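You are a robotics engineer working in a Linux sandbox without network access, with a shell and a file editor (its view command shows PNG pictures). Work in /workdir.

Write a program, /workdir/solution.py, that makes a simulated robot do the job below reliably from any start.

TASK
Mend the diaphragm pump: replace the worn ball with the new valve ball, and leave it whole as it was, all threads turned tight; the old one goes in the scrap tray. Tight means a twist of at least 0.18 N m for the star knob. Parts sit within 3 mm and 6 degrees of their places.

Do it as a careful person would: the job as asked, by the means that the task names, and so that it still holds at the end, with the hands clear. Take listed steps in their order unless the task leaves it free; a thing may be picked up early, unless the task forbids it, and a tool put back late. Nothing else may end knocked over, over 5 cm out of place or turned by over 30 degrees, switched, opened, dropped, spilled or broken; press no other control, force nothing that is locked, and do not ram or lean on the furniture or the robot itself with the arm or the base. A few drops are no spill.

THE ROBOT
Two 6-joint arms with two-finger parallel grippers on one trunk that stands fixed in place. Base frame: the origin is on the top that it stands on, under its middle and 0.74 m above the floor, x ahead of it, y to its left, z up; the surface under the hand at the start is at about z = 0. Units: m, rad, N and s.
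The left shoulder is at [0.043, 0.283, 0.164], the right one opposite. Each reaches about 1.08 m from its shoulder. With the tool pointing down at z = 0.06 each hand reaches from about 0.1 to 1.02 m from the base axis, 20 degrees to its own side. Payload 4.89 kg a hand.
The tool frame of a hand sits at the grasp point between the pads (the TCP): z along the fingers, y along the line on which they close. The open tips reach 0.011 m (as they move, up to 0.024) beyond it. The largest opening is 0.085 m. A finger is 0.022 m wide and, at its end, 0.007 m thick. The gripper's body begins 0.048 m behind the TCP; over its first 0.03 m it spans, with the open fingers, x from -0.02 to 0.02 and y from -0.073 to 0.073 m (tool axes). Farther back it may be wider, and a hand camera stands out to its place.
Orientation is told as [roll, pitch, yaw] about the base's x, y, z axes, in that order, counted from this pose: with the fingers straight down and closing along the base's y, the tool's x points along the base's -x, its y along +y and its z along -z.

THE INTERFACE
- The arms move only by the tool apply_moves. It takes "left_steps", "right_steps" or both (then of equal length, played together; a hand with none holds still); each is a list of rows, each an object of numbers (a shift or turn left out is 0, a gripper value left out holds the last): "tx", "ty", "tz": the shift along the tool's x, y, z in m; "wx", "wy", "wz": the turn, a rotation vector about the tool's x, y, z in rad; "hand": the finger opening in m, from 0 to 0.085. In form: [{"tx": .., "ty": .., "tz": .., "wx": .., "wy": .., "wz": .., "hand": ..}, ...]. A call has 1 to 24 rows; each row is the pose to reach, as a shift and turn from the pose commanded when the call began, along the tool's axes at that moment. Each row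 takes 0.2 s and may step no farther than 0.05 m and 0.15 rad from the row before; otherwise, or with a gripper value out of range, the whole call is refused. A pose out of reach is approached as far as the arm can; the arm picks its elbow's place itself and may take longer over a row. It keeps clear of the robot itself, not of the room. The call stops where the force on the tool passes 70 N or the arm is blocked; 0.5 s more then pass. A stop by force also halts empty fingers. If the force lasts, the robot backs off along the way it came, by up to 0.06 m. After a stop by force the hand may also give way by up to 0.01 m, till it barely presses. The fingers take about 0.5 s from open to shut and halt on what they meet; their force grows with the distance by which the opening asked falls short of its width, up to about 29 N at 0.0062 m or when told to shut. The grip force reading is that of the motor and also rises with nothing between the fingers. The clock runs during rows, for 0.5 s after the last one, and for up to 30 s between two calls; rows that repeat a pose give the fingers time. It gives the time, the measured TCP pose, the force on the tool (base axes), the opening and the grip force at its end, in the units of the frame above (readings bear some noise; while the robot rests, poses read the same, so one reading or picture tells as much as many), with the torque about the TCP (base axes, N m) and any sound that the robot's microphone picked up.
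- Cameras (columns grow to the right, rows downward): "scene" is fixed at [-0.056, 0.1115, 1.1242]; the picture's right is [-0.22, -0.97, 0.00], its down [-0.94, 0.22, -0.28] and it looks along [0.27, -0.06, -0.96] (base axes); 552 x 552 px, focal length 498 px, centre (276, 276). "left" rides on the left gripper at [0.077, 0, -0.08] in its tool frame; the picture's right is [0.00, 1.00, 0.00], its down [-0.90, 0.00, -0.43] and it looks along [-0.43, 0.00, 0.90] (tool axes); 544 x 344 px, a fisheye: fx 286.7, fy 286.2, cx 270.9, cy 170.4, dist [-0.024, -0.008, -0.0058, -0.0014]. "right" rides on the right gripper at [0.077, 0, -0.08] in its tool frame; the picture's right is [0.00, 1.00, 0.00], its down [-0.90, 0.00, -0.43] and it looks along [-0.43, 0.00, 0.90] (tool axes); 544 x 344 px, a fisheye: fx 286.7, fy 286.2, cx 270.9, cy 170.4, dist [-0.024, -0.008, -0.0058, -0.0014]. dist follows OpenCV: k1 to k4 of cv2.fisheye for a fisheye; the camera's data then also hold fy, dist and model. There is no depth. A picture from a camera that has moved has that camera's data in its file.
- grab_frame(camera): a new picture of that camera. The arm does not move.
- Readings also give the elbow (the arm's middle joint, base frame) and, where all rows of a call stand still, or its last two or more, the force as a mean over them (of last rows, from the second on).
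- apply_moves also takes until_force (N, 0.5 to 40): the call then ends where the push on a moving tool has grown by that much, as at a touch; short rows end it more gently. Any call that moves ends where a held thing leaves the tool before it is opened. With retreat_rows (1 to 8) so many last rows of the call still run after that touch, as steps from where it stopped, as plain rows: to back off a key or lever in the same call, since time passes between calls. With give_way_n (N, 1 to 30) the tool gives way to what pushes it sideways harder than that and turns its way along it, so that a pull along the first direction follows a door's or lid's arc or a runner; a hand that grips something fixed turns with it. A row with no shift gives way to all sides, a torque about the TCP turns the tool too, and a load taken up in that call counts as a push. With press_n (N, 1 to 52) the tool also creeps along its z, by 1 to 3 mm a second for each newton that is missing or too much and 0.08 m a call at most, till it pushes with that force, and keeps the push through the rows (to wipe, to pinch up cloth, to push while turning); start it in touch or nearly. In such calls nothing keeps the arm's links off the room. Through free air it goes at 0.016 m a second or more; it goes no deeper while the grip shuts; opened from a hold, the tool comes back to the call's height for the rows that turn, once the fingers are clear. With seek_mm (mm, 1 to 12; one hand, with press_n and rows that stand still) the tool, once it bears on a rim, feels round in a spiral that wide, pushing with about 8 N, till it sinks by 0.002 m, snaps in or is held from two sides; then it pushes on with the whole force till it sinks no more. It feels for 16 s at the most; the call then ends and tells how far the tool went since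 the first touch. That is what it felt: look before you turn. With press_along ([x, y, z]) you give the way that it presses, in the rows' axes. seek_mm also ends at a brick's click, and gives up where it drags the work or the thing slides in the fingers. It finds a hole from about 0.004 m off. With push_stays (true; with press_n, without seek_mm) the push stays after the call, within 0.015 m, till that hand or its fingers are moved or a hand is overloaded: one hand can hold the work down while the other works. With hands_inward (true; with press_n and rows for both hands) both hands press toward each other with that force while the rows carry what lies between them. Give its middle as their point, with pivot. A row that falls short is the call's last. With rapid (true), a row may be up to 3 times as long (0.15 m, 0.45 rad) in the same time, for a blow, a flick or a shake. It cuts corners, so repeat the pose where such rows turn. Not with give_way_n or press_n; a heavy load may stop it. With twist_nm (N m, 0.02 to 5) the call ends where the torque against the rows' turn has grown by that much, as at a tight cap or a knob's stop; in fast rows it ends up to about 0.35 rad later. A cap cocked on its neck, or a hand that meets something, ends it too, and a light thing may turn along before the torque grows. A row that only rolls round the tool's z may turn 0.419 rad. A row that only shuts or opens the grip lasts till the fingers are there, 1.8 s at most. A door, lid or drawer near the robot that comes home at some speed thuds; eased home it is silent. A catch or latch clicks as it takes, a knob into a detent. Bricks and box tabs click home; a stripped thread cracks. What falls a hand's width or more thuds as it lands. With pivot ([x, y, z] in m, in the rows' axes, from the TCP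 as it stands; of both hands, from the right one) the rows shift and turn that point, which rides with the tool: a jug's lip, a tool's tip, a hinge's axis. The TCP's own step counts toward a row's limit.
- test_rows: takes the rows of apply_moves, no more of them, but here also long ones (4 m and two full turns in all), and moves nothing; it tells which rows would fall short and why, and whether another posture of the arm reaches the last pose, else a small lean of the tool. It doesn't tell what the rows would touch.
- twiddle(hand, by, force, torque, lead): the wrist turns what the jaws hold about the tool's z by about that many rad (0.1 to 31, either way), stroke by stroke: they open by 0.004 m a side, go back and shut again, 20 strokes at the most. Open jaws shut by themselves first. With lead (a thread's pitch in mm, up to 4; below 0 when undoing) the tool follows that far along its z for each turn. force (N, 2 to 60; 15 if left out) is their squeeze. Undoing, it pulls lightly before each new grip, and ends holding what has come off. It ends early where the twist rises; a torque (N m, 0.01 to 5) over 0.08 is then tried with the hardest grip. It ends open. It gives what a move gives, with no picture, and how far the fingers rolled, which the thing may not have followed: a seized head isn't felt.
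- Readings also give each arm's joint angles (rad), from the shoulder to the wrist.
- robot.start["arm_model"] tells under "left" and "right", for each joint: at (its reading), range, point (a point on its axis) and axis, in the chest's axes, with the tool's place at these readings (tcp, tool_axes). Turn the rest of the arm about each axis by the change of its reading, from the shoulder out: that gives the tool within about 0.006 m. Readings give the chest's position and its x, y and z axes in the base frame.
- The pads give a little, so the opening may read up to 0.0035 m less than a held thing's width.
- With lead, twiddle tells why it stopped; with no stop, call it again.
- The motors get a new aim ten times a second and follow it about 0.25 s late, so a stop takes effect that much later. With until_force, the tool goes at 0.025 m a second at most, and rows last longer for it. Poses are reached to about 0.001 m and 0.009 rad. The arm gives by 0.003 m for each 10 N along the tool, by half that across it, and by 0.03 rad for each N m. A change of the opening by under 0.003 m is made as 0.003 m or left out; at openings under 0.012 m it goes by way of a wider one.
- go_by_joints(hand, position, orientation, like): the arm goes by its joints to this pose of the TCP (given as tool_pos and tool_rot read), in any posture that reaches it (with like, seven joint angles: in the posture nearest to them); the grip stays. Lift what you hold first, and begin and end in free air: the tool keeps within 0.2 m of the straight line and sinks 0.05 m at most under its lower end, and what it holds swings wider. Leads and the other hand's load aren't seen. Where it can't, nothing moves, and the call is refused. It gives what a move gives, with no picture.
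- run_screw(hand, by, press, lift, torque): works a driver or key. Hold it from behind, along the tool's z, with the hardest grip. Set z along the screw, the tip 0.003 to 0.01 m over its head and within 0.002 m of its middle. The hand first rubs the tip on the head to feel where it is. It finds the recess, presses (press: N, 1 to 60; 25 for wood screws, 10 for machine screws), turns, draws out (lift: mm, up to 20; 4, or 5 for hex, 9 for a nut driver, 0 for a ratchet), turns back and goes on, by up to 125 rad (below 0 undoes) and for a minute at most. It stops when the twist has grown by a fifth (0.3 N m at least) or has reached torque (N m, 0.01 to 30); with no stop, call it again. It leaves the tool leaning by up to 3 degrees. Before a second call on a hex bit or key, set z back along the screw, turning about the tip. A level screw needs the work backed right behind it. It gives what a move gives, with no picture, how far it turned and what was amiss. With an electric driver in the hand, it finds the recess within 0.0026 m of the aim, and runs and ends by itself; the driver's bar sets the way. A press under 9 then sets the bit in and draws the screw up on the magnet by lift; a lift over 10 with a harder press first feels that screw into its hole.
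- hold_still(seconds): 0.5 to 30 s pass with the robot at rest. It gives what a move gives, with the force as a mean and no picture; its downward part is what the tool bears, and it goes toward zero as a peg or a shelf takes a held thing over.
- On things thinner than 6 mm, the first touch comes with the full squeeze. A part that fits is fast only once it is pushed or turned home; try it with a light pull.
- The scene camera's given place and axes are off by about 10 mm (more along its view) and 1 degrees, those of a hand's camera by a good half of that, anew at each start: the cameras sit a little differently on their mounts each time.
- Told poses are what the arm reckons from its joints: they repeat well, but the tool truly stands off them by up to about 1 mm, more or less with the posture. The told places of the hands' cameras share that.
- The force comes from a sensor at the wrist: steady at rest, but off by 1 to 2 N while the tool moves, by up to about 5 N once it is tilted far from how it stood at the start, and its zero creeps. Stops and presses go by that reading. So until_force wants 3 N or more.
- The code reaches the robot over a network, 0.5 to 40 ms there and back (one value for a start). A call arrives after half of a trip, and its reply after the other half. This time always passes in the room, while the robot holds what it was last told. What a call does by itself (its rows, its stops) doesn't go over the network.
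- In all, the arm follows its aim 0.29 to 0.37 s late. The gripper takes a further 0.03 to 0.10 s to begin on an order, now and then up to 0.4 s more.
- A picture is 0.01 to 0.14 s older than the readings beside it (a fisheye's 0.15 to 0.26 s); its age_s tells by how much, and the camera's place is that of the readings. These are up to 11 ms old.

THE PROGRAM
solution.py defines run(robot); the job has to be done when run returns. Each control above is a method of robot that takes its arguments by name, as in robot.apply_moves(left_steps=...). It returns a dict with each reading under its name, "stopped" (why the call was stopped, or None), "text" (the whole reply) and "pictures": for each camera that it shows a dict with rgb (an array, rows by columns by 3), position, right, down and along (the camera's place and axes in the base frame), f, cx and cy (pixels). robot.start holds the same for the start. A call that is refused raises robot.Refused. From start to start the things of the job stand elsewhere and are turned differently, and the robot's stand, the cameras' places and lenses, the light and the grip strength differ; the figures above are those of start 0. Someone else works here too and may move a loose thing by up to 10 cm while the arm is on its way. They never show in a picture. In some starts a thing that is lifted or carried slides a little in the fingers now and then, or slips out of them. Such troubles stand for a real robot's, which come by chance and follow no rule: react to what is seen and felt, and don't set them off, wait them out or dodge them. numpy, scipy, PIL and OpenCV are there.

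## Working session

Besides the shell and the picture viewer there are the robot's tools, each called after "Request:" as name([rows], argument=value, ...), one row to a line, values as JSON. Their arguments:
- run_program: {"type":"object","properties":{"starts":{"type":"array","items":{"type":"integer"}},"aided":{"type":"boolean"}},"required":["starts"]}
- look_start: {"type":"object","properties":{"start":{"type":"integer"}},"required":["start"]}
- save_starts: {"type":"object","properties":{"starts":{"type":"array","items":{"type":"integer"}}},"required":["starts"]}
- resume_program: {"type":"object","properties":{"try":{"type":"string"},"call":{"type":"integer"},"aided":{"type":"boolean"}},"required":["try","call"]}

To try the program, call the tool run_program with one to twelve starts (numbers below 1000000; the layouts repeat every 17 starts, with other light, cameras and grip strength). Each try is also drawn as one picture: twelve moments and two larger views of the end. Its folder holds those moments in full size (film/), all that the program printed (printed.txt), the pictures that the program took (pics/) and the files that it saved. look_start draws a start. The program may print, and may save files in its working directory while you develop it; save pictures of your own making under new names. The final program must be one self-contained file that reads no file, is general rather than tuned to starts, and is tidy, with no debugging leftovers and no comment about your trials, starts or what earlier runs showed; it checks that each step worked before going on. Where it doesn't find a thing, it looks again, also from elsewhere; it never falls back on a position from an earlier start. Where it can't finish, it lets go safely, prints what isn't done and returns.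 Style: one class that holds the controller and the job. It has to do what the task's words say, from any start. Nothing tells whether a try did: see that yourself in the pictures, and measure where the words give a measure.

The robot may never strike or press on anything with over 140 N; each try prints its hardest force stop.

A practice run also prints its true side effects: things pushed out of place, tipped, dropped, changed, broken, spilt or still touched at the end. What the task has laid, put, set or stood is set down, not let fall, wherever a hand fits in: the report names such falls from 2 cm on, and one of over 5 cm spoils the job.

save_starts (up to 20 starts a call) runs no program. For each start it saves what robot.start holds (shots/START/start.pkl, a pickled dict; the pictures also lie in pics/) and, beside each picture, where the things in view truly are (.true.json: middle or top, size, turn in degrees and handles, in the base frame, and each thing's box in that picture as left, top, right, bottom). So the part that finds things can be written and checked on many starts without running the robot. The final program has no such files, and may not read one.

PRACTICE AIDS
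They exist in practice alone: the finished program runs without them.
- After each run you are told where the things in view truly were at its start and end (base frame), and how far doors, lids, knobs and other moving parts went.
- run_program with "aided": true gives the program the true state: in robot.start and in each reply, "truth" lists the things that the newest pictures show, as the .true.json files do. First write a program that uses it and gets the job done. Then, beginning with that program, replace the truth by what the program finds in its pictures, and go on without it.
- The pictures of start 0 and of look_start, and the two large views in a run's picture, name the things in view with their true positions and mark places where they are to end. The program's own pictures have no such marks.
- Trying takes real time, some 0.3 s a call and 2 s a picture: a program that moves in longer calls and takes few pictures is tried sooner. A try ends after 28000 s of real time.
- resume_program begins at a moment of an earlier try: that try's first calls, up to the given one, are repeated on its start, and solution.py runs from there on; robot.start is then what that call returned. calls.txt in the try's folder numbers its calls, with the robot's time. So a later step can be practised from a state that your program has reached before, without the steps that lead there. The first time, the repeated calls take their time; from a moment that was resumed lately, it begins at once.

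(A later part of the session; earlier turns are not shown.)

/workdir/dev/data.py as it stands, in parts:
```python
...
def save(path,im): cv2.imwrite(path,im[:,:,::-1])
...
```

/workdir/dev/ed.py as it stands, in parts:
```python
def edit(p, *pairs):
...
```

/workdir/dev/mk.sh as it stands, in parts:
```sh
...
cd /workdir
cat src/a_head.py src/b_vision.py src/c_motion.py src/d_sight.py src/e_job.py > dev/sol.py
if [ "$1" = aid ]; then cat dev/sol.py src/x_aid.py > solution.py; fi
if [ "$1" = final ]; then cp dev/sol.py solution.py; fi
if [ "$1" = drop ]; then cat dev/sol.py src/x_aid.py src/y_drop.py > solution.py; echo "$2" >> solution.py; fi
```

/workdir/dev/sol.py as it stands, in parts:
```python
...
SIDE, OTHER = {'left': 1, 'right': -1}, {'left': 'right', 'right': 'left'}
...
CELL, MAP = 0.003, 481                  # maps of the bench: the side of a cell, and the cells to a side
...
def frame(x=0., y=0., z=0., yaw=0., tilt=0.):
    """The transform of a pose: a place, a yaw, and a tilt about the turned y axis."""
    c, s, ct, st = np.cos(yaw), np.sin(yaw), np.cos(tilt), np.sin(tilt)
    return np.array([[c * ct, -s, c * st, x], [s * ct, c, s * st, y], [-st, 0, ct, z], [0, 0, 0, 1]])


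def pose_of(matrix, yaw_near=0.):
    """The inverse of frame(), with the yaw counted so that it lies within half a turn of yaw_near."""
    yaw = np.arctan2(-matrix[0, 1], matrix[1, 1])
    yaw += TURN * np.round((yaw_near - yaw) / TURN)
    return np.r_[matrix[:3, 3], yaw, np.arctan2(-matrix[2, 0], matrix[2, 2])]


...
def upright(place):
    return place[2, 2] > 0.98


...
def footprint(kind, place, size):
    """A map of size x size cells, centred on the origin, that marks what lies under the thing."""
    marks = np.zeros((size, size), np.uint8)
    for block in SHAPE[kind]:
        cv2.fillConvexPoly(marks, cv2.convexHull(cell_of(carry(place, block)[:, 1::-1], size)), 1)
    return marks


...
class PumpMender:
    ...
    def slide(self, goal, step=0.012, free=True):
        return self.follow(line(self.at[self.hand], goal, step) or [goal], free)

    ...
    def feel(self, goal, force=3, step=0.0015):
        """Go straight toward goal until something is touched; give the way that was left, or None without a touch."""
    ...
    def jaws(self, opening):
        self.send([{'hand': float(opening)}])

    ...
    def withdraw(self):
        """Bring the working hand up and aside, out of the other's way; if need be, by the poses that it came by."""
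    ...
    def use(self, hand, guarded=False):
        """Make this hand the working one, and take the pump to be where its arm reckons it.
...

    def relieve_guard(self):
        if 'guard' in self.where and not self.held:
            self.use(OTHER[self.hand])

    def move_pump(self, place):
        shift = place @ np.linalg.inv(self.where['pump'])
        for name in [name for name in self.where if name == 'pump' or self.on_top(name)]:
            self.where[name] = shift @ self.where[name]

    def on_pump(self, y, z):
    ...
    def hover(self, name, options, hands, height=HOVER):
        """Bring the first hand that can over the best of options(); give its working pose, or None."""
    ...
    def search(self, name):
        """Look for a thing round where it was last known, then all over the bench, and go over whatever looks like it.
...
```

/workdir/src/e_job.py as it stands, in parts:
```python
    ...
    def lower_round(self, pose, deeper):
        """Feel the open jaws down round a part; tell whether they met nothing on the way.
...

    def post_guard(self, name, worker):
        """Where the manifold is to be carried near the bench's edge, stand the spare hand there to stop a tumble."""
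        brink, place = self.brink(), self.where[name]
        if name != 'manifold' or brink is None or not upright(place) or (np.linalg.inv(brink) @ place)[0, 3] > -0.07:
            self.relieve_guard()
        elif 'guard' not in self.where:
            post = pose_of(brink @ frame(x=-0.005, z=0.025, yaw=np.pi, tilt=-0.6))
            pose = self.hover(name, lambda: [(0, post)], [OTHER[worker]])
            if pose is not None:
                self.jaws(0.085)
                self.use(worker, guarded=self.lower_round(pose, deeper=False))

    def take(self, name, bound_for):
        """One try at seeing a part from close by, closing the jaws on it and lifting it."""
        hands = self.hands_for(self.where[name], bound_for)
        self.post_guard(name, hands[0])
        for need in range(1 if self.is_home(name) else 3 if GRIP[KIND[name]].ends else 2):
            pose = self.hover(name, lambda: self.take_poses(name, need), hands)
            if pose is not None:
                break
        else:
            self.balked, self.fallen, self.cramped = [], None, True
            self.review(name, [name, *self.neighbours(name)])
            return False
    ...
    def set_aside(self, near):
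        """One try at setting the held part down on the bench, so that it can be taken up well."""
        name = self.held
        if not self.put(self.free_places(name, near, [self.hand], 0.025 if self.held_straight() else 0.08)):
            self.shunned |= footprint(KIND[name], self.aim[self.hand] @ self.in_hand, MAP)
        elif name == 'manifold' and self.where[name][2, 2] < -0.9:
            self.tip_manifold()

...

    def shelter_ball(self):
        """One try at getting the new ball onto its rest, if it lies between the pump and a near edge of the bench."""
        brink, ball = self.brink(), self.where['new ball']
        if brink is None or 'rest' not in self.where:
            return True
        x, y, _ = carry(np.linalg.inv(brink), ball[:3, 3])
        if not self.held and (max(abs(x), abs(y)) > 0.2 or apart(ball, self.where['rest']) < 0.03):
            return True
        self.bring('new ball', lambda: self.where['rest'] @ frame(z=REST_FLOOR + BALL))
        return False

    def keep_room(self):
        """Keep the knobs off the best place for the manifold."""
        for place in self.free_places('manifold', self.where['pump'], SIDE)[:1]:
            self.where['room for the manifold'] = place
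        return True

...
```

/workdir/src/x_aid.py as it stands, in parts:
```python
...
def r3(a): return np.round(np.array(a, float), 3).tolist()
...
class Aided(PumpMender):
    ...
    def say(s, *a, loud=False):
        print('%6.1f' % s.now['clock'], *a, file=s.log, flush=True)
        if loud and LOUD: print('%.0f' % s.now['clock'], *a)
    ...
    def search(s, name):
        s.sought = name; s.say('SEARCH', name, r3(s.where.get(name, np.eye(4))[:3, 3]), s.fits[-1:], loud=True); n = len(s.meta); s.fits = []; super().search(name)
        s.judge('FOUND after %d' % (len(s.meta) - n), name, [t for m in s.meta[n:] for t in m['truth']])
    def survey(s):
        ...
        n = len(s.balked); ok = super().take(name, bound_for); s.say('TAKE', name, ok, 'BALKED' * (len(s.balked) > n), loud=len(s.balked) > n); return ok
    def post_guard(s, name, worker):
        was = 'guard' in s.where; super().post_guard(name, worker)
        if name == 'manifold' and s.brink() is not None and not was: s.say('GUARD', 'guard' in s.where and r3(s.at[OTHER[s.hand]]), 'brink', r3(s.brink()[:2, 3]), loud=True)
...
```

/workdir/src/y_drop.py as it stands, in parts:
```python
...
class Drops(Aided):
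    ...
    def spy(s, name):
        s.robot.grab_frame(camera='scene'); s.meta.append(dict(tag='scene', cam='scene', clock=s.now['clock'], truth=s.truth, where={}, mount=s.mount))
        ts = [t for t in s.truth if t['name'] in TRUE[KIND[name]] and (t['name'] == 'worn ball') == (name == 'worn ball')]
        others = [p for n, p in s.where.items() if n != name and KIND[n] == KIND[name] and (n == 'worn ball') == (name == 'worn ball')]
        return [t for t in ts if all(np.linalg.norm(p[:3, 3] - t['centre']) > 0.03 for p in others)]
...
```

```bash
cd /workdir; grep -v "^ *[0-9.]*     " runs/048_start3/log.txt | sed -n '/shelter/,/keep_room/p' | cut -c1-200; echo; sed -n '/GUARD \[/,$p' runs/048_start14/log.txt | cut -c1-190 | sed -n 12,75p
```

```text
  76.7 STEP shelter_ball ()
  76.7 CPU 10.2 ['take', 'hover', 'hover', 'jaws', 'send', 'send']
  91.7 HOVER new ball left held None [0.276, -0.049, 0.031, -3.534, 0.0]
  92.7 LOOK 12 look_again/look_again/look new ball
  92.7 AGAIN new ball [0.276, -0.049, 0.013] err [-1.2, -0.6, -0.4] yaw 0.0 tilt 0/0 [(1.0, 1.0)]
  99.5 TAKE new ball True 
  99.5 NOT IN REACH [0.159, 0.204, 0.032, -3.53, 0.0] : row 6 (row 6: the arm would meet the robot's body; short by 0.011 m and 0.0 rad; no clear posture reaches the last pose fr
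  99.5 NOT IN REACH [0.159, 0.204, 0.032, -3.007, 0.0] : row 5 (row 5: the arm would meet the robot's body; short by 0.011 m and 0.0 rad; no clear posture reaches the last pose fr
  99.5 NOT IN REACH [0.159, 0.204, 0.032, -2.483, 0.0] : row 6 (row 6: the arm would meet the robot's body; short by 0.011 m and 0.0 rad; no clear posture reaches the last pose fr
  99.5 NOT IN REACH [0.159, 0.204, 0.032, -1.96, 0.0] : row 6 (row 6: the arm would meet the robot's body; short by 0.011 m and 0.0 rad; no clear posture reaches the last pose fr
  99.5 NOT IN REACH [0.159, 0.204, 0.032, -1.436, 0.0] : row 6 (row 6: the arm would meet the robot's body; short by 0.011 m and 0.0 rad; no clear posture reaches the last pose fr
  99.5 NOT IN REACH [0.159, 0.204, 0.032, -0.912, 0.0] : row 6 (row 6: the arm would meet the robot's body; short by 0.011 m and 0.0 rad; no clear posture reaches the last pose fr
  99.5 NOT IN REACH [0.159, 0.204, 0.032, -0.389, 0.0] : row 6 (row 6: the arm would meet the robot's body; short by 0.011 m and 0.0 rad; no clear posture reaches the last pose fr
  99.5 NOT IN REACH [0.159, 0.204, 0.032, 0.135, 0.0] : row 9 (row 9: the arm would meet the robot's body; short by 0.011 m and 0.0 rad; no clear posture reaches the last pose fr
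  99.5 NOT IN REACH [0.159, 0.204, 0.032, 0.658, 0.0] : row 9 (row 9: the arm would meet the robot's body; short by 0.011 m and 0.0 rad; no clear posture reaches the last pose fr
  99.5 NOT IN REACH [0.159, 0.204, 0.032, 1.182, 0.0] : row 10 (row 10: the arm would meet the robot's body; short by 0.011 m and 0.0 rad; no clear posture reaches the last pose 
  99.5 NOT IN REACH [0.159, 0.204, 0.032, 1.706, 0.0] : row 10 (row 10: the arm would meet the robot's body; short by 0.011 m and 0.0 rad; no clear posture reaches the last pose 
  99.5 NOT IN REACH [0.159, 0.204, 0.032, 2.229, 0.0] : row 11 (row 11: the arm would meet the robot's body; short by 0.011 m and 0.0 rad; no clear posture reaches the last pose 
  99.5 HOVER new ball left held new ball None
  99.5 PUT new ball False new ball
  99.5 CPU 4.0 ['travel', 'venture', 'venture', 'follow', 'send', 'send']
 108.2 HOVER new ball left held new ball [0.216, 0.18, 0.031, -3.269, 0.0]
 117.5 LOOK 13 look_again/look_again/look new ball
 117.5 AGAIN new ball [0.215, 0.179, 0.013] err [-1.5, -1.1, -0.4] yaw 0.0 tilt 0/0 [(1.0, 1.0)]
 117.5 PUT new ball True None
 117.5 STEP keep_room ()

 421.3     apply_moves 1 {} right [0.1341, -0.0497, 0.1774, -1.577, -0.002] w 0.0559 F [-0.2, -0.7, -0.3] T [0.06, -0.01, -0.03]  
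 423.1     apply_moves 1 {} right [0.1344, -0.0497, 0.1774, -1.575, -0.0] w 0.0296 F [0.0, -1.5, 1.3] T [0.02, -0.02, -0.03]  
 425.0     apply_moves 6 {} right [0.1351, -0.0506, 0.2379, -1.577, -0.002] w 0.0296 F [0.4, -0.5, -3.2] T [0.04, 0.08, -0.02]  
 425.0 TAKE manifold True 
 427.8     apply_moves 9 {} right [0.2154, -0.0495, 0.1967, -1.566, 0.007] w 0.0564 F [-0.2, -1.1, 0.4] T [0.15, -0.03, 0.01]  ['heard: thud']
 431.4     hold_still 0 {'seconds': 3} right [0.2154, -0.0495, 0.1969, -1.566, 0.007] w 0.0564 F [-0.4, -0.5, 0.5] T [0.08, -0.04, 0.01]  
 432.7     apply_moves 1 {} right [0.2154, -0.0495, 0.1968, -1.566, 0.007] w 0.0 F [-0.1, -0.9, 0.6] T [0.13, -0.01, 0.02]  
 432.7 DROP manifold from [0.215, -0.049, 0.141] to None
 432.7 SEARCH manifold [0.215, -0.05, 0.0] []
 437.6     apply_moves 20 {} right [0.4198, -0.4203, 0.4192, 0.002, -0.002] w 0.0 F [0.0, -0.3, -0.5] T [0.02, 0.01, 0.0]  
 442.5     apply_moves 20 {} left [0.4448, 0.1325, 0.4204, -1.9766, -0.382] w 0.0852 F [0.7, 1.4, 0.1] T [-0.2, 0.11, -0.01]  
 446.6     apply_moves 17 {} left [0.4197, 0.4196, 0.4199, 0.0, -0.005] w 0.0852 F [-0.2, 0.3, 0.0] T [-0.04, -0.04, 0.0]  
 450.9     apply_moves 17 {} right [0.2152, -0.0496, 0.2502, -0.92, 0.004] w 0.0 F [0.4, -1.3, -0.1] T [0.17, 0.04, 0.0]  
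 451.9     hold_still 0 {'seconds': 0.5} right [0.2153, -0.0496, 0.2505, -0.92, 0.004] w 0.0 F [0.4, -1.3, -0.7] T [0.19, 0.04, 0.0]  
 451.9 LOOK 20 search/look_round/look manifold
 456.4     apply_moves 18 {} right [0.215, -0.0504, 0.2497, 1.173, -0.003] w 0.0 F [-0.2, -0.8, -0.1] T [0.1, -0.02, 0.02]  
 457.4     hold_still 0 {'seconds': 0.5} right [0.215, -0.0504, 0.2496, 1.173, -0.003] w 0.0 F [-0.3, -0.4, -0.5] T [0.05, -0.05, 0.02]  
 457.4 LOOK 21 search/look_round/look manifold
 461.9     apply_moves 18 {} right [0.2159, -0.0502, 0.25, 3.2692, 0.001] w 0.0 F [0.0, -1.1, -1.0] T [0.12, 0.01, -0.01]  
 462.9     hold_still 0 {'seconds': 0.5} right [0.2159, -0.0502, 0.25, 3.2672, 0.002] w 0.0 F [0.1, -0.9, -1.0] T [0.11, 0.01, -0.01]  
 462.9 LOOK 22 search/look_round/look manifold
 462.9 LOCATE manifold 3 0.43 [0.292, -0.043, 0.054]
 462.9 CPU 4.6 ['travel', 'venture', 'venture', 'follow', 'send', 'send']
 468.7     apply_moves 2 {} right [0.2921, -0.043, 0.2502, 3.112, -0.003] w 0.0 F [-0.5, -1.1, -0.1] T [0.11, -0.07, -0.03]  
 469.7     hold_still 0 {'seconds': 0.5} right [0.2917, -0.043, 0.2501, 3.112, -0.0] w 0.0 F [-0.8, -1.1, 0.2] T [0.11, -0.11, -0.02]  
 469.7 LOOK 23 search/look_round/look manifold
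 474.3     apply_moves 18 {} right [0.2916, -0.0439, 0.2502, 1.019, -0.0] w 0.0 F [0.1, -1.0, 0.1] T [0.11, 0.02, 0.01]  
 475.3     hold_still 0 {'seconds': 0.5} right [0.2916, -0.0439, 0.2502, 1.017, -0.0] w 0.0 F [0.0, -0.9, 0.1] T [0.09, 0.0, 0.0]  
 475.3 LOOK 24 search/look_round/look manifold
 479.8     apply_moves 18 {} right [0.2912, -0.0437, 0.25, -1.077, -0.0] w 0.0 F [-0.7, -1.3, -0.3] T [0.17, -0.09, -0.01]  
 480.8     hold_still 0 {'seconds': 0.5} right [0.2911, -0.0437, 0.25, -1.077, -0.0] w 0.0 F [-0.1, -0.9, -0.4] T [0.11, -0.01, -0.01]  
 480.8 LOOK 25 search/look_round/look manifold
 480.8 LOCATE manifold 3 0.70 [0.292, -0.044, 0.054]
 480.8 FOUND after 6 manifold [0.292, -0.044, 0.054] NO TRUTH [(0.73, -1.0), (0.49, -0.1)]
 480.8 DONE take_off True
 480.8 STEP review ('pump', ('worn ball', 'sound ball'))
 480.8 CPU 4.8 ['travel', 'venture', 'venture', 'follow', 'send', 'send']
 487.4     apply_moves 5 {} right [0.1342, -0.0503, 0.2493, -0.721, 0.002] w 0.0 F [0.4, -1.4, -0.6] T [0.17, 0.06, 0.0]  
 488.4     hold_still 0 {'seconds': 0.5} right [0.1346, -0.0503, 0.2494, -0.722, 0.003] w 0.0 F [0.6, -1.7, -0.5] T [0.23, 0.08, 0.0]  
 488.4 LOOK 26 review/look_round/look manifold
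 492.9     apply_moves 18 {} right [0.1346, -0.0503, 0.25, 1.376, -0.004] w 0.0 F [0.4, -1.5, 0.1] T [0.19, 0.06, 0.01]  
 493.9     hold_still 0 {'seconds': 0.5} right [0.1347, -0.0503, 0.2499, 1.374, -0.004] w 0.0 F [0.5, -1.4, 0.0] T [0.17, 0.06, 0.02]  
 493.9 LOOK 27 review/look_round/look manifold
 498.4     apply_moves 18 {} right [0.1346, -0.0501, 0.2502, 3.4662, 0.003] w 0.0 F [0.2, -0.6, -0.2] T [0.06, 0.02, 0.01]  
 499.4     hold_still 0 {'seconds': 0.5} right [0.1346, -0.0501, 0.2503, 3.4642, 0.003] w 0.0 F [0.0, -0.4, -0.1] T [0.01, -0.02, 0.0]  
 499.4 LOOK 28 review/look_round/look manifold
 499.4 LOCATE worn ball 3 1.00 [0.135, -0.0, 0.133]
 499.4 FOUND worn ball [0.135, -0.0, 0.133] NO TRUTH []
 499.4 LOCATE sound ball 3 1.00 [0.135, -0.1, 0.133]
 499.4 FOUND sound ball [0.135, -0.1, 0.133] NO TRUTH []
 499.4 DONE review True
 499.4 STEP scrap ()
 504.5     apply_moves 20 {} right [0.3508, -0.193, 0.4201, 1.672, 0.003] w 0.0 F [0.8, -1.0, -0.7] T [0.09, 0.1, -0.02]  
 508.0     apply_moves 14 {} right [0.4203, -0.4206, 0.4198, -0.0, 0.004] w 0.0 F [-0.1, -0.6, -0.1] T [0.05, 0.01, 0.0]  
 509.3     apply_moves 1 {} left [0.4199, 0.4194, 0.4199, -0.002, -0.003] w 0.0396 F [-0.3, 0.2, 0.2] T [-0.02, -0.06, 0.01]  
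 514.9     apply_moves 20 {} left [0.1345, -0.0012, 0.2805, -0.653, 0.002] w 0.0396 F [-0.4, 0.3, 0.5] T [-0.04, -0.04, 0.02]  
 516.0     apply_moves 2 {} left [0.135, -0.0013, 0.211, -0.653, 0.002] w 0.0396 F [-0.3, 0.5, 0.4] T [-0.06, -0.06, 0.0]  
 516.0 HOVER worn ball left held None [0.135, -0.001, 0.151, -0.654, 0.0]
 517.0     hold_still 0 {'seconds': 0.5} left [0.135, -0.0012, 0.2109, -0.653, 0.002] w 0.0396 F [-0.2, 0.0, 0.2] T [0.0, -0.04, 0.01]  
 517.0 LOOK 29 look_again/look_again/look worn ball
 517.0 AGAIN worn ball [0.135, -0.001, 0.133] NO TRUTH []
 518.4     apply_moves 3 {} left [0.1346, -0.0012, 0.1861, -0.653, 0.002] w 0.0396 F [-0.5, 0.2, 0.2] T [-0.02, -0.07, 0.01]  
 521.5     apply_moves 12 {'until_force': 4} left [0.1345, -0.0015, 0.1516, -0.653, 0.002] w 0.0396 F [-0.5, 0.3, 0.3] T [-0.06, -0.06, 0.0]  
 522.8     apply_moves 1 {} left [0.135, -0.0006, 0.1519, -0.653, 0.002] w 0.0248 F [1.5, 2.8, 1.7] T [0.05, -0.07, 0.0]  
```

```bash
cd /workdir; sed -n '/GUARD \[/,$p' runs/048_start32/log.txt | cut -c1-190 | sed -n 14,50p; grep -v "^ *[0-9.]*     " runs/048_start32/log.txt | sed -n '/DROP/,/FAILED/p' | grep -v -E "LOOK|CPU" | cut -c1-200 | head -50; ls runs/048_start32/pics | grep scene
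```

```text
 423.6 TAKE manifold True 
 425.2     apply_moves 3 {} right [0.1736, -0.0681, 0.2382, 1.569, 0.001] w 0.0563 F [-0.3, 0.8, -0.1] T [-0.12, -0.05, 0.03]  ['heard: thud']
 428.8     hold_still 0 {'seconds': 3} right [0.1736, -0.0679, 0.2382, 1.569, 0.001] w 0.0563 F [-0.4, 1.1, 0.3] T [-0.15, -0.05, 0.03]  
 430.2     apply_moves 1 {} right [0.1736, -0.0679, 0.2381, 1.569, 0.001] w 0.0 F [-0.4, 0.6, -0.1] T [-0.09, -0.05, 0.02]  
 430.2 DROP manifold from [0.173, -0.068, 0.182] to ([0.307, -0.04, 0.029], 134, 'way 0.136')
 430.2 SEARCH manifold [0.174, -0.068, 0.0] []
 434.9     apply_moves 19 {} right [0.4196, -0.4207, 0.4199, 0.0, -0.002] w 0.0 F [-0.1, 1.2, 0.0] T [-0.17, -0.03, 0.02]  
 439.8     apply_moves 20 {} left [0.4438, 0.1314, 0.4199, -1.9833, -0.375] w 0.0851 F [0.4, 0.2, -0.3] T [-0.01, 0.05, 0.01]  ['heard: thud, thud']
 443.8     apply_moves 17 {} left [0.4195, 0.42, 0.4191, -0.0, -0.003] w 0.0847 F [0.0, -0.6, 0.2] T [0.1, -0.01, 0.01]  
 448.1     apply_moves 17 {} right [0.1741, -0.068, 0.2489, -0.839, -0.002] w 0.0 F [-0.2, 0.6, 0.0] T [-0.08, -0.04, 0.03]  
 449.1     hold_still 0 {'seconds': 0.5} right [0.1743, -0.068, 0.2492, -0.839, -0.002] w 0.0 F [-0.2, 0.8, 0.1] T [-0.12, -0.03, 0.03]  
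 449.1 LOOK 20 search/look_round/look manifold
 453.6     apply_moves 18 {} right [0.1739, -0.0682, 0.2501, 1.255, -0.002] w 0.0 F [-0.2, 0.6, 0.5] T [-0.09, -0.04, 0.02]  
 454.6     hold_still 0 {'seconds': 0.5} right [0.1739, -0.0681, 0.2501, 1.253, -0.002] w 0.0 F [0.1, 0.7, 0.0] T [-0.1, 0.0, 0.02]  
 454.6 LOOK 21 search/look_round/look manifold
 459.0     apply_moves 18 {} right [0.1737, -0.0681, 0.2496, 3.3522, -0.004] w 0.0 F [-0.2, 0.7, 0.0] T [-0.1, -0.03, 0.03]  
 460.1     hold_still 0 {'seconds': 0.5} right [0.1737, -0.0681, 0.2496, 3.3512, -0.004] w 0.0 F [0.0, 0.6, 0.2] T [-0.09, 0.01, 0.04]  
 460.1 LOOK 22 search/look_round/look manifold
 460.1 LOCATE manifold 3 0.23 [0.077, -0.052, 0.031]
 460.1 CPU 5.2 ['travel', 'venture', 'venture', 'follow', 'send', 'send']
 466.9     apply_moves 5 {} right [0.3305, -0.0663, 0.2509, 3.014, -0.004] w 0.0 F [-0.7, 0.5, -0.2] T [-0.09, -0.1, 0.01]  
 468.0     hold_still 0 {'seconds': 0.5} right [0.33, -0.0662, 0.2508, 3.016, -0.001] w 0.0 F [-0.8, 0.7, -0.2] T [-0.11, -0.11, 0.02]  
 468.0 LOOK 23 search/look_round/look manifold
 472.4     apply_moves 18 {} right [0.3301, -0.0658, 0.2493, 0.916, -0.002] w 0.0 F [-0.2, 0.3, 0.0] T [-0.05, -0.05, 0.03]  
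 473.4     hold_still 0 {'seconds': 0.5} right [0.3301, -0.0658, 0.2494, 0.916, -0.002] w 0.0 F [-0.5, 0.4, -0.1] T [-0.06, -0.08, 0.03]  
 473.4 LOOK 24 search/look_round/look manifold
 477.9     apply_moves 18 {} right [0.3295, -0.066, 0.2504, -1.173, -0.001] w 0.0 F [-0.4, 0.5, 0.1] T [-0.08, -0.06, 0.01]  
 478.9     hold_still 0 {'seconds': 0.5} right [0.3295, -0.066, 0.2503, -1.171, -0.003] w 0.0 F [-0.2, 0.5, 0.3] T [-0.08, -0.03, 0.01]  
 478.9 LOOK 25 search/look_round/look manifold
 478.9 LOCATE manifold 3 0.22 [0.041, 0.616, 0.046]
 478.9 CPU 3.9 ['travel', 'venture', 'venture', 'follow', 'send', 'send']
 484.7     apply_moves 6 {} right [0.2918, -0.2637, 0.2499, -0.96, 0.002] w 0.0 F [-0.2, 0.6, 0.0] T [-0.1, -0.02, 0.02]  
 485.8     hold_still 0 {'seconds': 0.5} right [0.2918, -0.2637, 0.2499, -0.96, -0.0] w 0.0 F [-0.1, 1.1, -0.3] T [-0.16, -0.01, 0.02]  
 485.8 LOOK 26 search/look_round/look manifold
 490.1     apply_moves 18 {} right [0.2922, -0.2642, 0.2497, 1.14, -0.0] w 0.0 F [0.7, 1.0, 0.0] T [-0.14, 0.09, 0.03]  
 491.2     hold_still 0 {'seconds': 0.5} right [0.2922, -0.2642, 0.2497, 1.138, -0.0] w 0.0 F [0.1, 1.0, 0.2] T [-0.14, 0.01, 0.03]  
 491.2 LOOK 27 search/look_round/look manifold
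 430.2 DROP manifold from [0.173, -0.068, 0.182] to ([0.307, -0.04, 0.029], 134, 'way 0.136')
 430.2 SEARCH manifold [0.174, -0.068, 0.0] []
 460.1 LOCATE manifold 3 0.23 [0.077, -0.052, 0.031]
 478.9 LOCATE manifold 3 0.22 [0.041, 0.616, 0.046]
 496.7 LOCATE manifold 3 0.38 [0.171, -0.047, 0.138]
 526.6 LOCATE manifold 3 0.11 [-0.135, 0.48, 0.021]
 563.4 LOCATE manifold 3 0.29 [0.277, 0.45, 0.055]
 597.1 LOCATE manifold 3 0.12 [-0.024, 0.118, 0.046]
 626.1 LOCATE manifold 3 0.20 [0.15, -0.047, 0.176]
 653.3 LOCATE manifold 3 0.14 [-0.154, 0.495, 0.021]
 683.8 LOCATE manifold 3 0.25 [0.289, -0.708, 0.016]
 717.0 LOCATE manifold 3 0.41 [0.335, 0.326, 0.016]
 737.0 LOCATE manifold 3 0.17 [0.126, -0.013, 0.031]
 763.8 LOCATE manifold 3 0.12 [0.073, -0.062, 0.021]
 792.6 LOCATE manifold 3 0.12 [0.158, -0.047, 0.176]
 824.9 LOCATE manifold 3 0.07 [-0.024, -0.24, 0.0]
 847.9 LOCATE manifold 3 0.20 [0.29, -0.568, 0.021]
 883.1 LOCATE manifold 3 0.24 [0.314, 0.577, 0.021]
 921.3 LOCATE manifold 3 0.15 [0.312, -0.571, 0.016]
 949.7 FAILED take_off ('manifold',) practice time is up
000_scene.json
000_scene.png
317_scene.json
317_scene.png
```

```bash
cd /workdir; for s in 14 28; do echo "== $s"; grep -v "^ *[0-9.]*     " runs/048_start$s/log.txt | sed -n '/STEP close_pump/,/DROP/p' | grep -E "HOVER|PUT|TAKE|FOUND after|DRAG|DROP" | cut -c1-200; done; python3 - <<'E'
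from PIL import Image
import glob
ims=[]
for s in (32,14,28,15,20,42):
    f=sorted(glob.glob(f'/workdir/runs/048_start{s}/pics/*_scene.png'))[1]
    im=Image.open(f).convert('RGB'); ims.append(im.crop((110,130,440,460)).resize((495,495)))
W=Image.new('RGB',(495*3,990))
for i,im in enumerate(ims): W.paste(im,(495*(i%3),495*(i//3)))
W.save('/workdir/v/guard1.png')
E
```

```text
== 14
 610.4 HOVER manifold left held None None
 616.9 HOVER manifold right held None [0.292, -0.044, 0.033, 1.468, 0.0]
 626.1 TAKE manifold True 
 631.4 HOVER manifold right held manifold [0.306, -0.281, 0.034, 1.571, 0.087]
 657.2 FOUND after 3 manifold [0.306, -0.283, 0.054] err [-0.1, 0.5, 0.0] yaw 0.2 tilt 180/180 [(0.65, -1.0), (0.36, 1.0)]
 657.2 PUT manifold True None
 666.2 HOVER manifold right held None [0.346, -0.282, 0.047, 0.003, 0.0]
 696.1 FOUND after 3 manifold [0.288, -0.345, 0.054] err [-0.1, -0.3, 0.0] yaw 0.5 tilt 180/180 [(0.6, -1.0), (0.37, 1.0)]
 719.7 HOVER manifold left held None None
 727.0 HOVER manifold right held None [0.286, -0.339, 0.031, 1.841, 0.611]
 736.2 TAKE manifold True 
 747.3 HOVER manifold right held manifold [0.17, -0.68, 0.033, 0.524, 0.524]
 766.4 FOUND after 2 manifold [0.166, -0.682, 0.054] err [-0.7, -0.7, 0.0] yaw 0.0 tilt 180/180 [(0.6, -1.0), (0.11, 1.0)]
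 766.4 PUT manifold True None
 774.5 HOVER manifold right held None [0.186, -0.716, 0.047, -1.046, 0.0]
 809.7 FOUND after 4 manifold [0.119, -0.598, 0.021] err [-4.9, 8.6, 0.2] yaw 0.5 tilt 90/90 [(0.71, -0.0), (0.71, -0.1)]
 841.7 HOVER manifold right held None [0.148, -0.65, 0.025, -1.055, 0.873]
 853.0 FOUND after 2 manifold [0.119, -0.598, 0.021] err [-4.7, 8.6, 0.2] yaw 0.5 tilt 90/90 [(0.7, -0.0), (0.13, 1.0)]
 853.0 TAKE manifold False 
 884.8 HOVER manifold right held None [0.149, -0.65, 0.025, -1.056, 0.873]
 894.4 TAKE manifold True 
 901.3 HOVER manifold right held manifold [0.216, -0.657, 0.063, -2.617, -0.258]
 921.1 FOUND after 2 manifold [0.213, -0.659, 0.0] err [0.4, -0.3, 0.0] yaw 0.2 tilt 0/0 [(0.71, 1.0), (0.47, -1.0)]
 921.1 PUT manifold True None
 960.3 HOVER manifold left held None [0.349, -0.05, 0.025, -3.141, -0.6]
 971.3 HOVER manifold right held None [0.213, -0.659, 0.056, -1.061, 0.0]
 981.8 TAKE manifold True 
 989.8 DROP manifold from [0.213, -0.66, 0.182] to ([0.212, -0.657, 0.027], 0, 'way 0.003')
== 28
 593.2 HOVER manifold left held None None
 599.7 HOVER manifold right held None [0.292, 0.004, 0.033, -0.798, 0.0]
 608.5 TAKE manifold True 
 613.0 HOVER manifold right held manifold [0.27, -0.2, 0.034, -1.574, -0.087]
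 635.8 FOUND after 3 manifold [0.27, -0.202, 0.054] err [-0.3, -0.3, 0.0] yaw -0.6 tilt 180/180 [(0.63, -1.0), (0.28, 1.0)]
 635.8 PUT manifold True None
 642.3 HOVER manifold right held None [0.31, -0.203, 0.047, 3.131, 0.0]
 685.8 FOUND after 6 manifold [0.199, -0.201, 0.021] err [-10.9, 1.8, 0.2] yaw -0.3 tilt 90/90 [(0.64, -0.1), (0.59, 0.0)]
 708.3 HOVER manifold right held None [0.258, -0.213, 0.025, -0.196, 0.873]
 725.2 FOUND after 3 manifold [0.199, -0.201, 0.021] err [-10.9, 1.7, 0.2] yaw -0.4 tilt 90/90 [(0.6, -0.1), (0.55, 0.0)]
 725.2 TAKE manifold False 
 747.5 HOVER manifold right held None [0.258, -0.213, 0.025, -0.198, 0.873]
 756.5 TAKE manifold True 
 761.2 HOVER manifold right held manifold [0.27, -0.198, 0.063, -0.003, -0.258]
 765.7 PUT manifold False manifold
 768.3 HOVER manifold right held manifold [0.315, -0.18, 0.063, -0.003, -0.258]
 773.0 PUT manifold False manifold
 784.7 HOVER manifold right held manifold [0.234, -0.675, 0.063, -0.003, -0.258]
 801.1 FOUND after 2 manifold [0.258, -0.677, 0.0] err [0.3, 0.2, 0.0] yaw -0.3 tilt 0/0 [(0.55, 1.0), (0.39, -1.0)]
 801.1 PUT manifold True None
 839.0 HOVER manifold left held None [0.348, -0.051, 0.025, -3.145, -0.6]
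 848.7 HOVER manifold right held None [0.258, -0.677, 0.056, 0.937, 0.0]
 858.4 TAKE manifold True 
 866.9 DROP manifold from [0.258, -0.676, 0.182] to ([0.258, -0.676, 0.027], 0, 'way 0.000')
```

View /workdir/v/guard1.png

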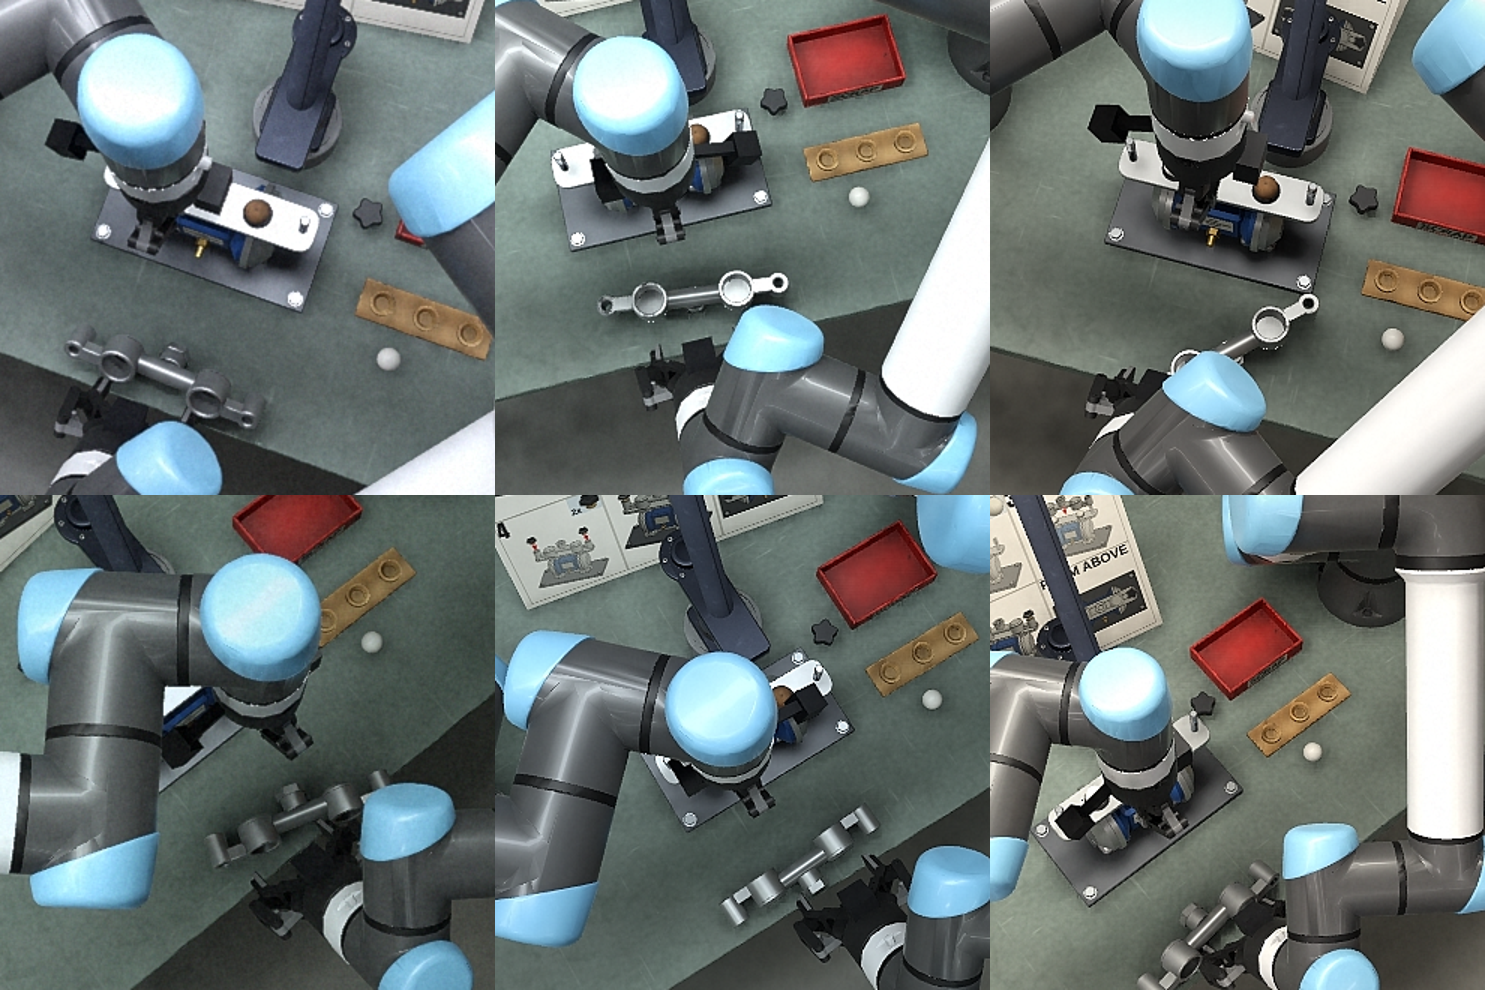

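```bash
cd /workdir; for s in 3 8 20 25 37 42; do echo "== $s"; sed -n '/GUARD \[/,/DROP/p' runs/048_start$s/log.txt | cut -c1-150 | awk '/TAKE manifold True/{f=1} f' | head -5; done; for s in 3 8 11 14 15; do echo "== 047 $s"; awk '/TAKE manifold True/{f=1} f{print; if(/HOVER/)f=0}' runs/047_start$s/log.txt | cut -c1-170 | head -14; done
```

```text
== 3
 431.2 TAKE manifold True 
 435.2     apply_moves 14 {} right [0.2252, -0.1613, 0.1967, 1.564, -0.003] w 0.0564 F [-1.0, -0.1, -0.1] T [-0.02, -0.13, 0.02]  
 438.8     hold_still 0 {'seconds': 3} right [0.2252, -0.1613, 0.1967, 1.564, -0.005] w 0.0564 F [-1.0, -0.2, -0.1] T [0.0, -0.14, 0.01]  
 440.1     apply_moves 1 {} right [0.2252, -0.1613, 0.1966, 1.564, -0.005] w 0.0 F [-1.1, -0.1, -0.4] T [-0.01, -0.15, 0.02]  
 440.1 DROP manifold from [0.225, -0.161, 0.141] to ([0.227, -0.158, 0.027], 0, 'way 0.004')
== 8
 423.4 TAKE manifold True 
 425.7     apply_moves 6 {} right [0.2041, -0.0908, 0.238, 1.571, -0.0] w 0.0564 F [0.3, -0.1, -0.2] T [-0.01, 0.06, -0.01]  ['heard: thud']
 429.2     hold_still 0 {'seconds': 3} right [0.204, -0.0906, 0.2378, 1.571, 0.002] w 0.0564 F [0.6, 0.2, -0.2] T [-0.05, 0.09, -0.01]  
 430.5     apply_moves 1 {} right [0.204, -0.0907, 0.2378, 1.571, 0.002] w 0.0 F [-0.2, -0.1, 0.1] T [0.01, 0.0, -0.01]  
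 430.5 DROP manifold from [0.204, -0.091, 0.182] to ([0.288, -0.074, 0.027], 0, 'way 0.086')
== 20
 409.3 TAKE manifold True 
 411.2     apply_moves 5 {} right [0.1871, -0.0954, 0.2383, -1.571, -0.0] w 0.0564 F [-0.5, 0.6, 0.6] T [-0.09, -0.08, 0.0]  ['heard: thud']
 414.7     hold_still 0 {'seconds': 3} right [0.1869, -0.0953, 0.2382, -1.571, -0.002] w 0.0564 F [-0.6, 0.4, 0.7] T [-0.08, -0.1, 0.0]  
 416.0     apply_moves 1 {} right [0.1869, -0.0953, 0.2382, -1.571, -0.002] w 0.0 F [-0.6, 0.7, 0.6] T [-0.11, -0.09, -0.01]  
 416.0 DROP manifold from [0.187, -0.095, 0.182] to ([0.317, -0.075, 0.021], 90, 'way 0.131')
== 25
 413.8 TAKE manifold True 
 415.9     apply_moves 6 {} right [0.2142, -0.0778, 0.238, 1.571, -0.002] w 0.0565 F [1.0, 1.1, -1.9] T [-0.17, 0.15, -0.02]  
 419.4     hold_still 0 {'seconds': 3} right [0.214, -0.0776, 0.238, 1.571, -0.002] w 0.0565 F [0.7, 1.2, -1.9] T [-0.18, 0.11, -0.02]  
 420.7     apply_moves 1 {} right [0.214, -0.0777, 0.2379, 1.569, -0.002] w 0.0 F [1.2, 1.2, -1.9] T [-0.17, 0.17, -0.02]  
 420.7 DROP manifold from [0.214, -0.078, 0.182] to ([0.266, -0.118, 0.027], 0, 'way 0.066')
== 37
 414.3 TAKE manifold True 
 415.6     apply_moves 2 {} right [0.1563, -0.0683, 0.238, 1.565, -0.002] w 0.0563 F [0.6, -0.2, 0.1] T [0.02, 0.08, -0.01]  
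 419.2     hold_still 0 {'seconds': 3} right [0.1562, -0.0682, 0.238, 1.565, -0.0] w 0.0563 F [0.6, -0.1, -0.2] T [0.01, 0.08, -0.01]  
 420.4     apply_moves 1 {} right [0.1561, -0.0682, 0.238, 1.565, -0.0] w 0.0 F [0.8, 0.0, 0.0] T [0.0, 0.12, -0.02]  
 420.4 DROP manifold from [0.156, -0.068, 0.182] to ([0.135, -0.05, 0.149], 0, 'way 0.028')
== 42
 413.0 TAKE manifold True 
 415.5     apply_moves 7 {} right [0.2275, -0.0841, 0.2386, 1.571, 0.002] w 0.0564 F [-0.6, 0.3, -0.1] T [-0.04, -0.09, 0.02]  ['heard: thud']
 419.1     hold_still 0 {'seconds': 3} right [0.2273, -0.0839, 0.2385, 1.571, 0.002] w 0.0564 F [-0.7, 0.4, -0.1] T [-0.04, -0.1, 0.0]  
 420.3     apply_moves 1 {} right [0.2274, -0.0839, 0.2385, 1.571, 0.002] w 0.0 F [-0.5, 0.4, 0.0] T [-0.04, -0.07, 0.01]  
 420.3 DROP manifold from [0.228, -0.084, 0.183] to ([0.312, -0.08, 0.021], 103, 'way 0.085')
== 047 3
 431.3 TAKE manifold True 
 435.5     apply_moves 16 {} right [0.2338, -0.0542, 0.1164, 1.571, 0.004] w 0.0295 F [-0.1, 0.1, -3.7] T [-0.06, -0.02, 0.03]  
 435.5 HOVER manifold right held manifold [0.234, -0.054, 0.056, 1.57, -0.0]
 612.3 TAKE manifold True 
 616.5     apply_moves 16 {} right [0.1336, -0.0496, 0.2373, 1.574, 0.002] w 0.0295 F [0.1, -0.6, -3.6] T [0.04, 0.05, -0.01]  
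 616.5 HOVER manifold right held manifold [0.134, -0.05, 0.178, 1.57, -0.0]
== 047 8
 420.0 TAKE manifold True 
 425.0     apply_moves 20 {} right [0.2792, -0.0983, 0.1156, 1.569, 0.002] w 0.0296 F [-0.4, 0.4, -3.0] T [-0.09, -0.04, -0.03]  
 425.0 HOVER manifold right held manifold [0.279, -0.099, 0.056, 1.568, -0.0]
 601.2 TAKE manifold True 
 606.1     apply_moves 20 {} right [0.1469, -0.0509, 0.2382, 1.567, -0.004] w 0.0296 F [0.2, 0.0, -3.5] T [-0.01, 0.02, -0.02]  
 607.0     apply_moves 1 {} right [0.135, -0.0497, 0.2382, 1.567, -0.004] w 0.0296 F [0.9, 0.3, -3.0] T [-0.06, 0.12, -0.02]  
 607.0 HOVER manifold right held manifold [0.134, -0.049, 0.178, 1.568, -0.0]
== 047 11
 392.9 TAKE manifold True 
 397.4     apply_moves 18 {} right [0.2525, -0.0545, 0.1165, -1.574, -0.0] w 0.0296 F [-0.4, -0.3, -3.1] T [0.04, -0.07, 0.03]  
 397.4 HOVER manifold right held manifold [0.252, -0.054, 0.056, -1.57, -0.0]
 571.1 TAKE manifold True 
 575.5     apply_moves 18 {} right [0.1355, -0.051, 0.2377, 1.573, -0.002] w 0.0296 F [0.6, 0.1, -2.7] T [0.02, 0.08, 0.01]  
 575.5 HOVER manifold right held manifold [0.136, -0.051, 0.178, 1.571, -0.0]
== 047 14
 450.1 TAKE manifold True 
 454.7     apply_moves 17 {} right [0.2435, -0.0543, 0.1164, 1.572, -0.0] w 0.0296 F [0.2, -1.3, -3.0] T [0.19, 0.02, 0.02]  
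 454.7 HOVER manifold right held manifold [0.243, -0.054, 0.056, 1.571, -0.0]
 633.8 TAKE manifold True 
 635.2     apply_moves 17 {} right [0.2229, -0.0519, 0.1415, -1.565, -0.005] w 0.0 F [0.3, -0.8, -0.3] T [0.06, 0.06, -0.01] stopped in row 4 (right hand): the held thing
 635.2 STOP stopped in row 4 (right hand): the held thing left the tool; the commanded pose is now the measured one [0.223, -0.052, 0.142, -1.565, -0.005]
 635.2 SEARCH manifold [0.223, -0.052, 0.0] []
 640.1     apply_moves 20 {} right [0.4217, -0.3902, 0.4197, -0.115, 0.003] w 0.0 F [0.4, -1.5, -0.7] T [0.17, 0.04, 0.0]  
 641.0     apply_moves 1 {} right [0.4199, -0.4198, 0.4204, -0.002, 0.002] w 0.0 F [-0.5, -1.0, -0.4] T [0.12, -0.07, -0.02]  
 646.0     apply_moves 20 {} left [0.4431, 0.1326, 0.4203, -1.9829, -0.377] w 0.0852 F [1.4, 1.3, -0.8] T [-0.2, 0.23, -0.03]  
 650.1     apply_moves 17 {} left [0.4192, 0.4198, 0.4192, -0.003, -0.007] w 0.0852 F [0.2, 0.0, -0.6] T [-0.01, 0.02, 0.01]  
 654.3     apply_moves 17 {} right [0.2226, -0.0525, 0.2493, -0.938, -0.002] w 0.0 F [-0.4, -1.3, -0.2] T [0.14, -0.07, 0.0]  
 655.4     hold_still 0 {'seconds': 0.5} right [0.2226, -0.0525, 0.2495, -0.938, -0.002] w 0.0 F [-0.4, -1.5, -0.3] T [0.18, -0.07, 0.0]  
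 655.4 LOOK 38 search/search/look_round manifold
== 047 15
 434.5 TAKE manifold True 
 438.9     apply_moves 19 {} right [0.252, -0.0082, 0.1321, -1.573, -0.0] w 0.0 F [0.5, 0.0, -0.2] T [-0.01, 0.07, 0.0] stopped in row 18 (right hand): the held thing lef
 438.9 STOP stopped in row 18 (right hand): the held thing left the tool; the commanded pose is now the measured one [0.252, -0.008, 0.132, -1.573, -0.0]
 438.9 SEARCH manifold [0.252, -0.008, 0.0] []
 443.7     apply_moves 20 {} right [0.4283, -0.3597, 0.4202, -0.224, -0.005] w 0.0 F [0.4, 0.6, -0.4] T [-0.1, 0.06, 0.01]  
 444.8     apply_moves 2 {} right [0.4206, -0.4198, 0.42, 0.005, 0.003] w 0.0 F [0.9, 0.2, -0.1] T [-0.05, 0.13, 0.0]  
 449.6     apply_moves 20 {} left [0.4456, 0.1332, 0.4203, -1.9747, -0.382] w 0.0848 F [0.9, -0.2, -0.3] T [0.0, 0.09, -0.07]  
 453.6     apply_moves 17 {} left [0.4193, 0.4193, 0.4203, 0.002, 0.002] w 0.0848 F [0.5, 0.3, -1.0] T [-0.03, 0.06, 0.01]  
 458.1     apply_moves 19 {} right [0.252, -0.0086, 0.2496, -0.96, -0.002] w 0.0 F [0.1, 0.3, 0.2] T [-0.06, 0.01, 0.02]  
 459.1     hold_still 0 {'seconds': 0.5} right [0.252, -0.0087, 0.2498, -0.96, -0.002] w 0.0 F [0.3, 0.5, 0.3] T [-0.08, 0.04, 0.02]  
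 459.1 LOOK 24 search/search/look_round manifold
 463.5     apply_moves 18 {} right [0.2528, -0.0078, 0.2502, 1.133, -0.002] w 0.0 F [0.1, -0.1, 0.0] T [-0.01, 0.02, 0.01]  
 464.5     hold_still 0 {'seconds': 0.5} right [0.2528, -0.0078, 0.2502, 1.131, -0.002] w 0.0 F [0.3, 0.2, -0.1] T [-0.05, 0.05, 0.01]  
 464.5 LOOK 25 search/search/look_round manifold
```

```bash
cd /workdir; cat > /tmp/e.py <<'E'
from ed import edit
edit('src/c_motion.py',
("""    def relieve_guard(self):
        if 'guard' in self.where and not self.held:
            self.use(OTHER[self.hand])
""","""    def relieve_guard(self):
        \"\"\"Take the guard off. A part that has fallen against it is nudged inward and let down gently.\"\"\"
        if 'guard' in self.where and not self.held:
            self.use(OTHER[self.hand])
            if self.fallen:
                post, outward = self.at[self.hand], np.r_[self.brink()[:3, 0], 0, 0]
                self.feel(post - 0.025 * outward, force=8, step=0.003)
                self.slide(post + 0.04 * outward, 0.003)
"""))
edit('src/e_job.py',
(("    def post_guard(self, name, worker):","    def take(self, name, bound_for):"),
"""    def post_guard(self, name, bound_for, worker):
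        \"\"\"Where the manifold is to be carried near the bench's edge, stand the spare hand there to stop a tumble.\"\"\"
        brink, place = self.brink(), self.where[name]
        if name != 'manifold' or brink is None or not upright(place) or (np.linalg.inv(brink) @ place)[0, 3] > -0.07:
            self.relieve_guard()
        elif 'guard' not in self.where:
            midway = (np.linalg.inv(brink) @ (place + bound_for) / 2)[1, 3]
            post = pose_of(brink @ frame(-0.005, np.clip(midway, -0.04, 0.04), 0.025, np.pi, -0.6))
            pose = self.hover(name, lambda: [(0, post)], [OTHER[worker]])
            if pose is not None:
                self.jaws(0.085)
                self.use(worker, guarded=self.lower_round(pose, deeper=False))

"""),
("self.post_guard(name, hands[0])","self.post_guard(name, bound_for, hands[0])"),
(("    def shelter_ball(self):","    def keep_room(self):"),
"""    def shelter_ball(self):
        \"\"\"One try at moving the new ball toward its rest, if it lies between the pump and a near edge of the bench.\"\"\"
        brink, ball, shelter = self.brink(), self.where['new ball'], self.where.get('rest', self.where['tray'])
        if not self.held:
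            if brink is None or np.abs(np.linalg.inv(brink) @ ball)[:2, 3].max() > 0.2:
                return True
            if not self.take('new ball', shelter):
                return False
            self.bare |= cv2.dilate(footprint('ball', ball, MAP), None, iterations=5) & self.bench
        self.set_aside(shelter)
        return not self.held

"""))
edit('src/x_aid.py',
("def post_guard(s, name, worker):","def post_guard(s, name, *a):"),("super().post_guard(name, worker)","super().post_guard(name, *a)"))
edit('src/y_drop.py',
("""        super().search(name)
    def look(s):""","""        if d and 'guard' in s.where:
            s.relieve_guard(); s.withdraw(); ts = s.spy(name); s.say('AFTER GUARD', ts and (r3(ts[0]['centre']), ts[0].get('tilt')))
            if ts and ts[0]['centre'][2] < -0.1: s.where.pop(name, None); raise RuntimeError('on the floor')
        super().search(name)
    def look(s):"""))
E
cd dev; PYTHONPATH=.:$PYTHONPATH python3 /tmp/e.py; cd ..; sh dev/mk.sh drop "LEFT = {'manifold': 2}; LEAST_Z = 0.2; LOUD = False; WHOLE = False; PATIENCE = 1400"; python3 -c "import solution"; awk 'length>120' dev/sol.py
```

```text
(no output)
```

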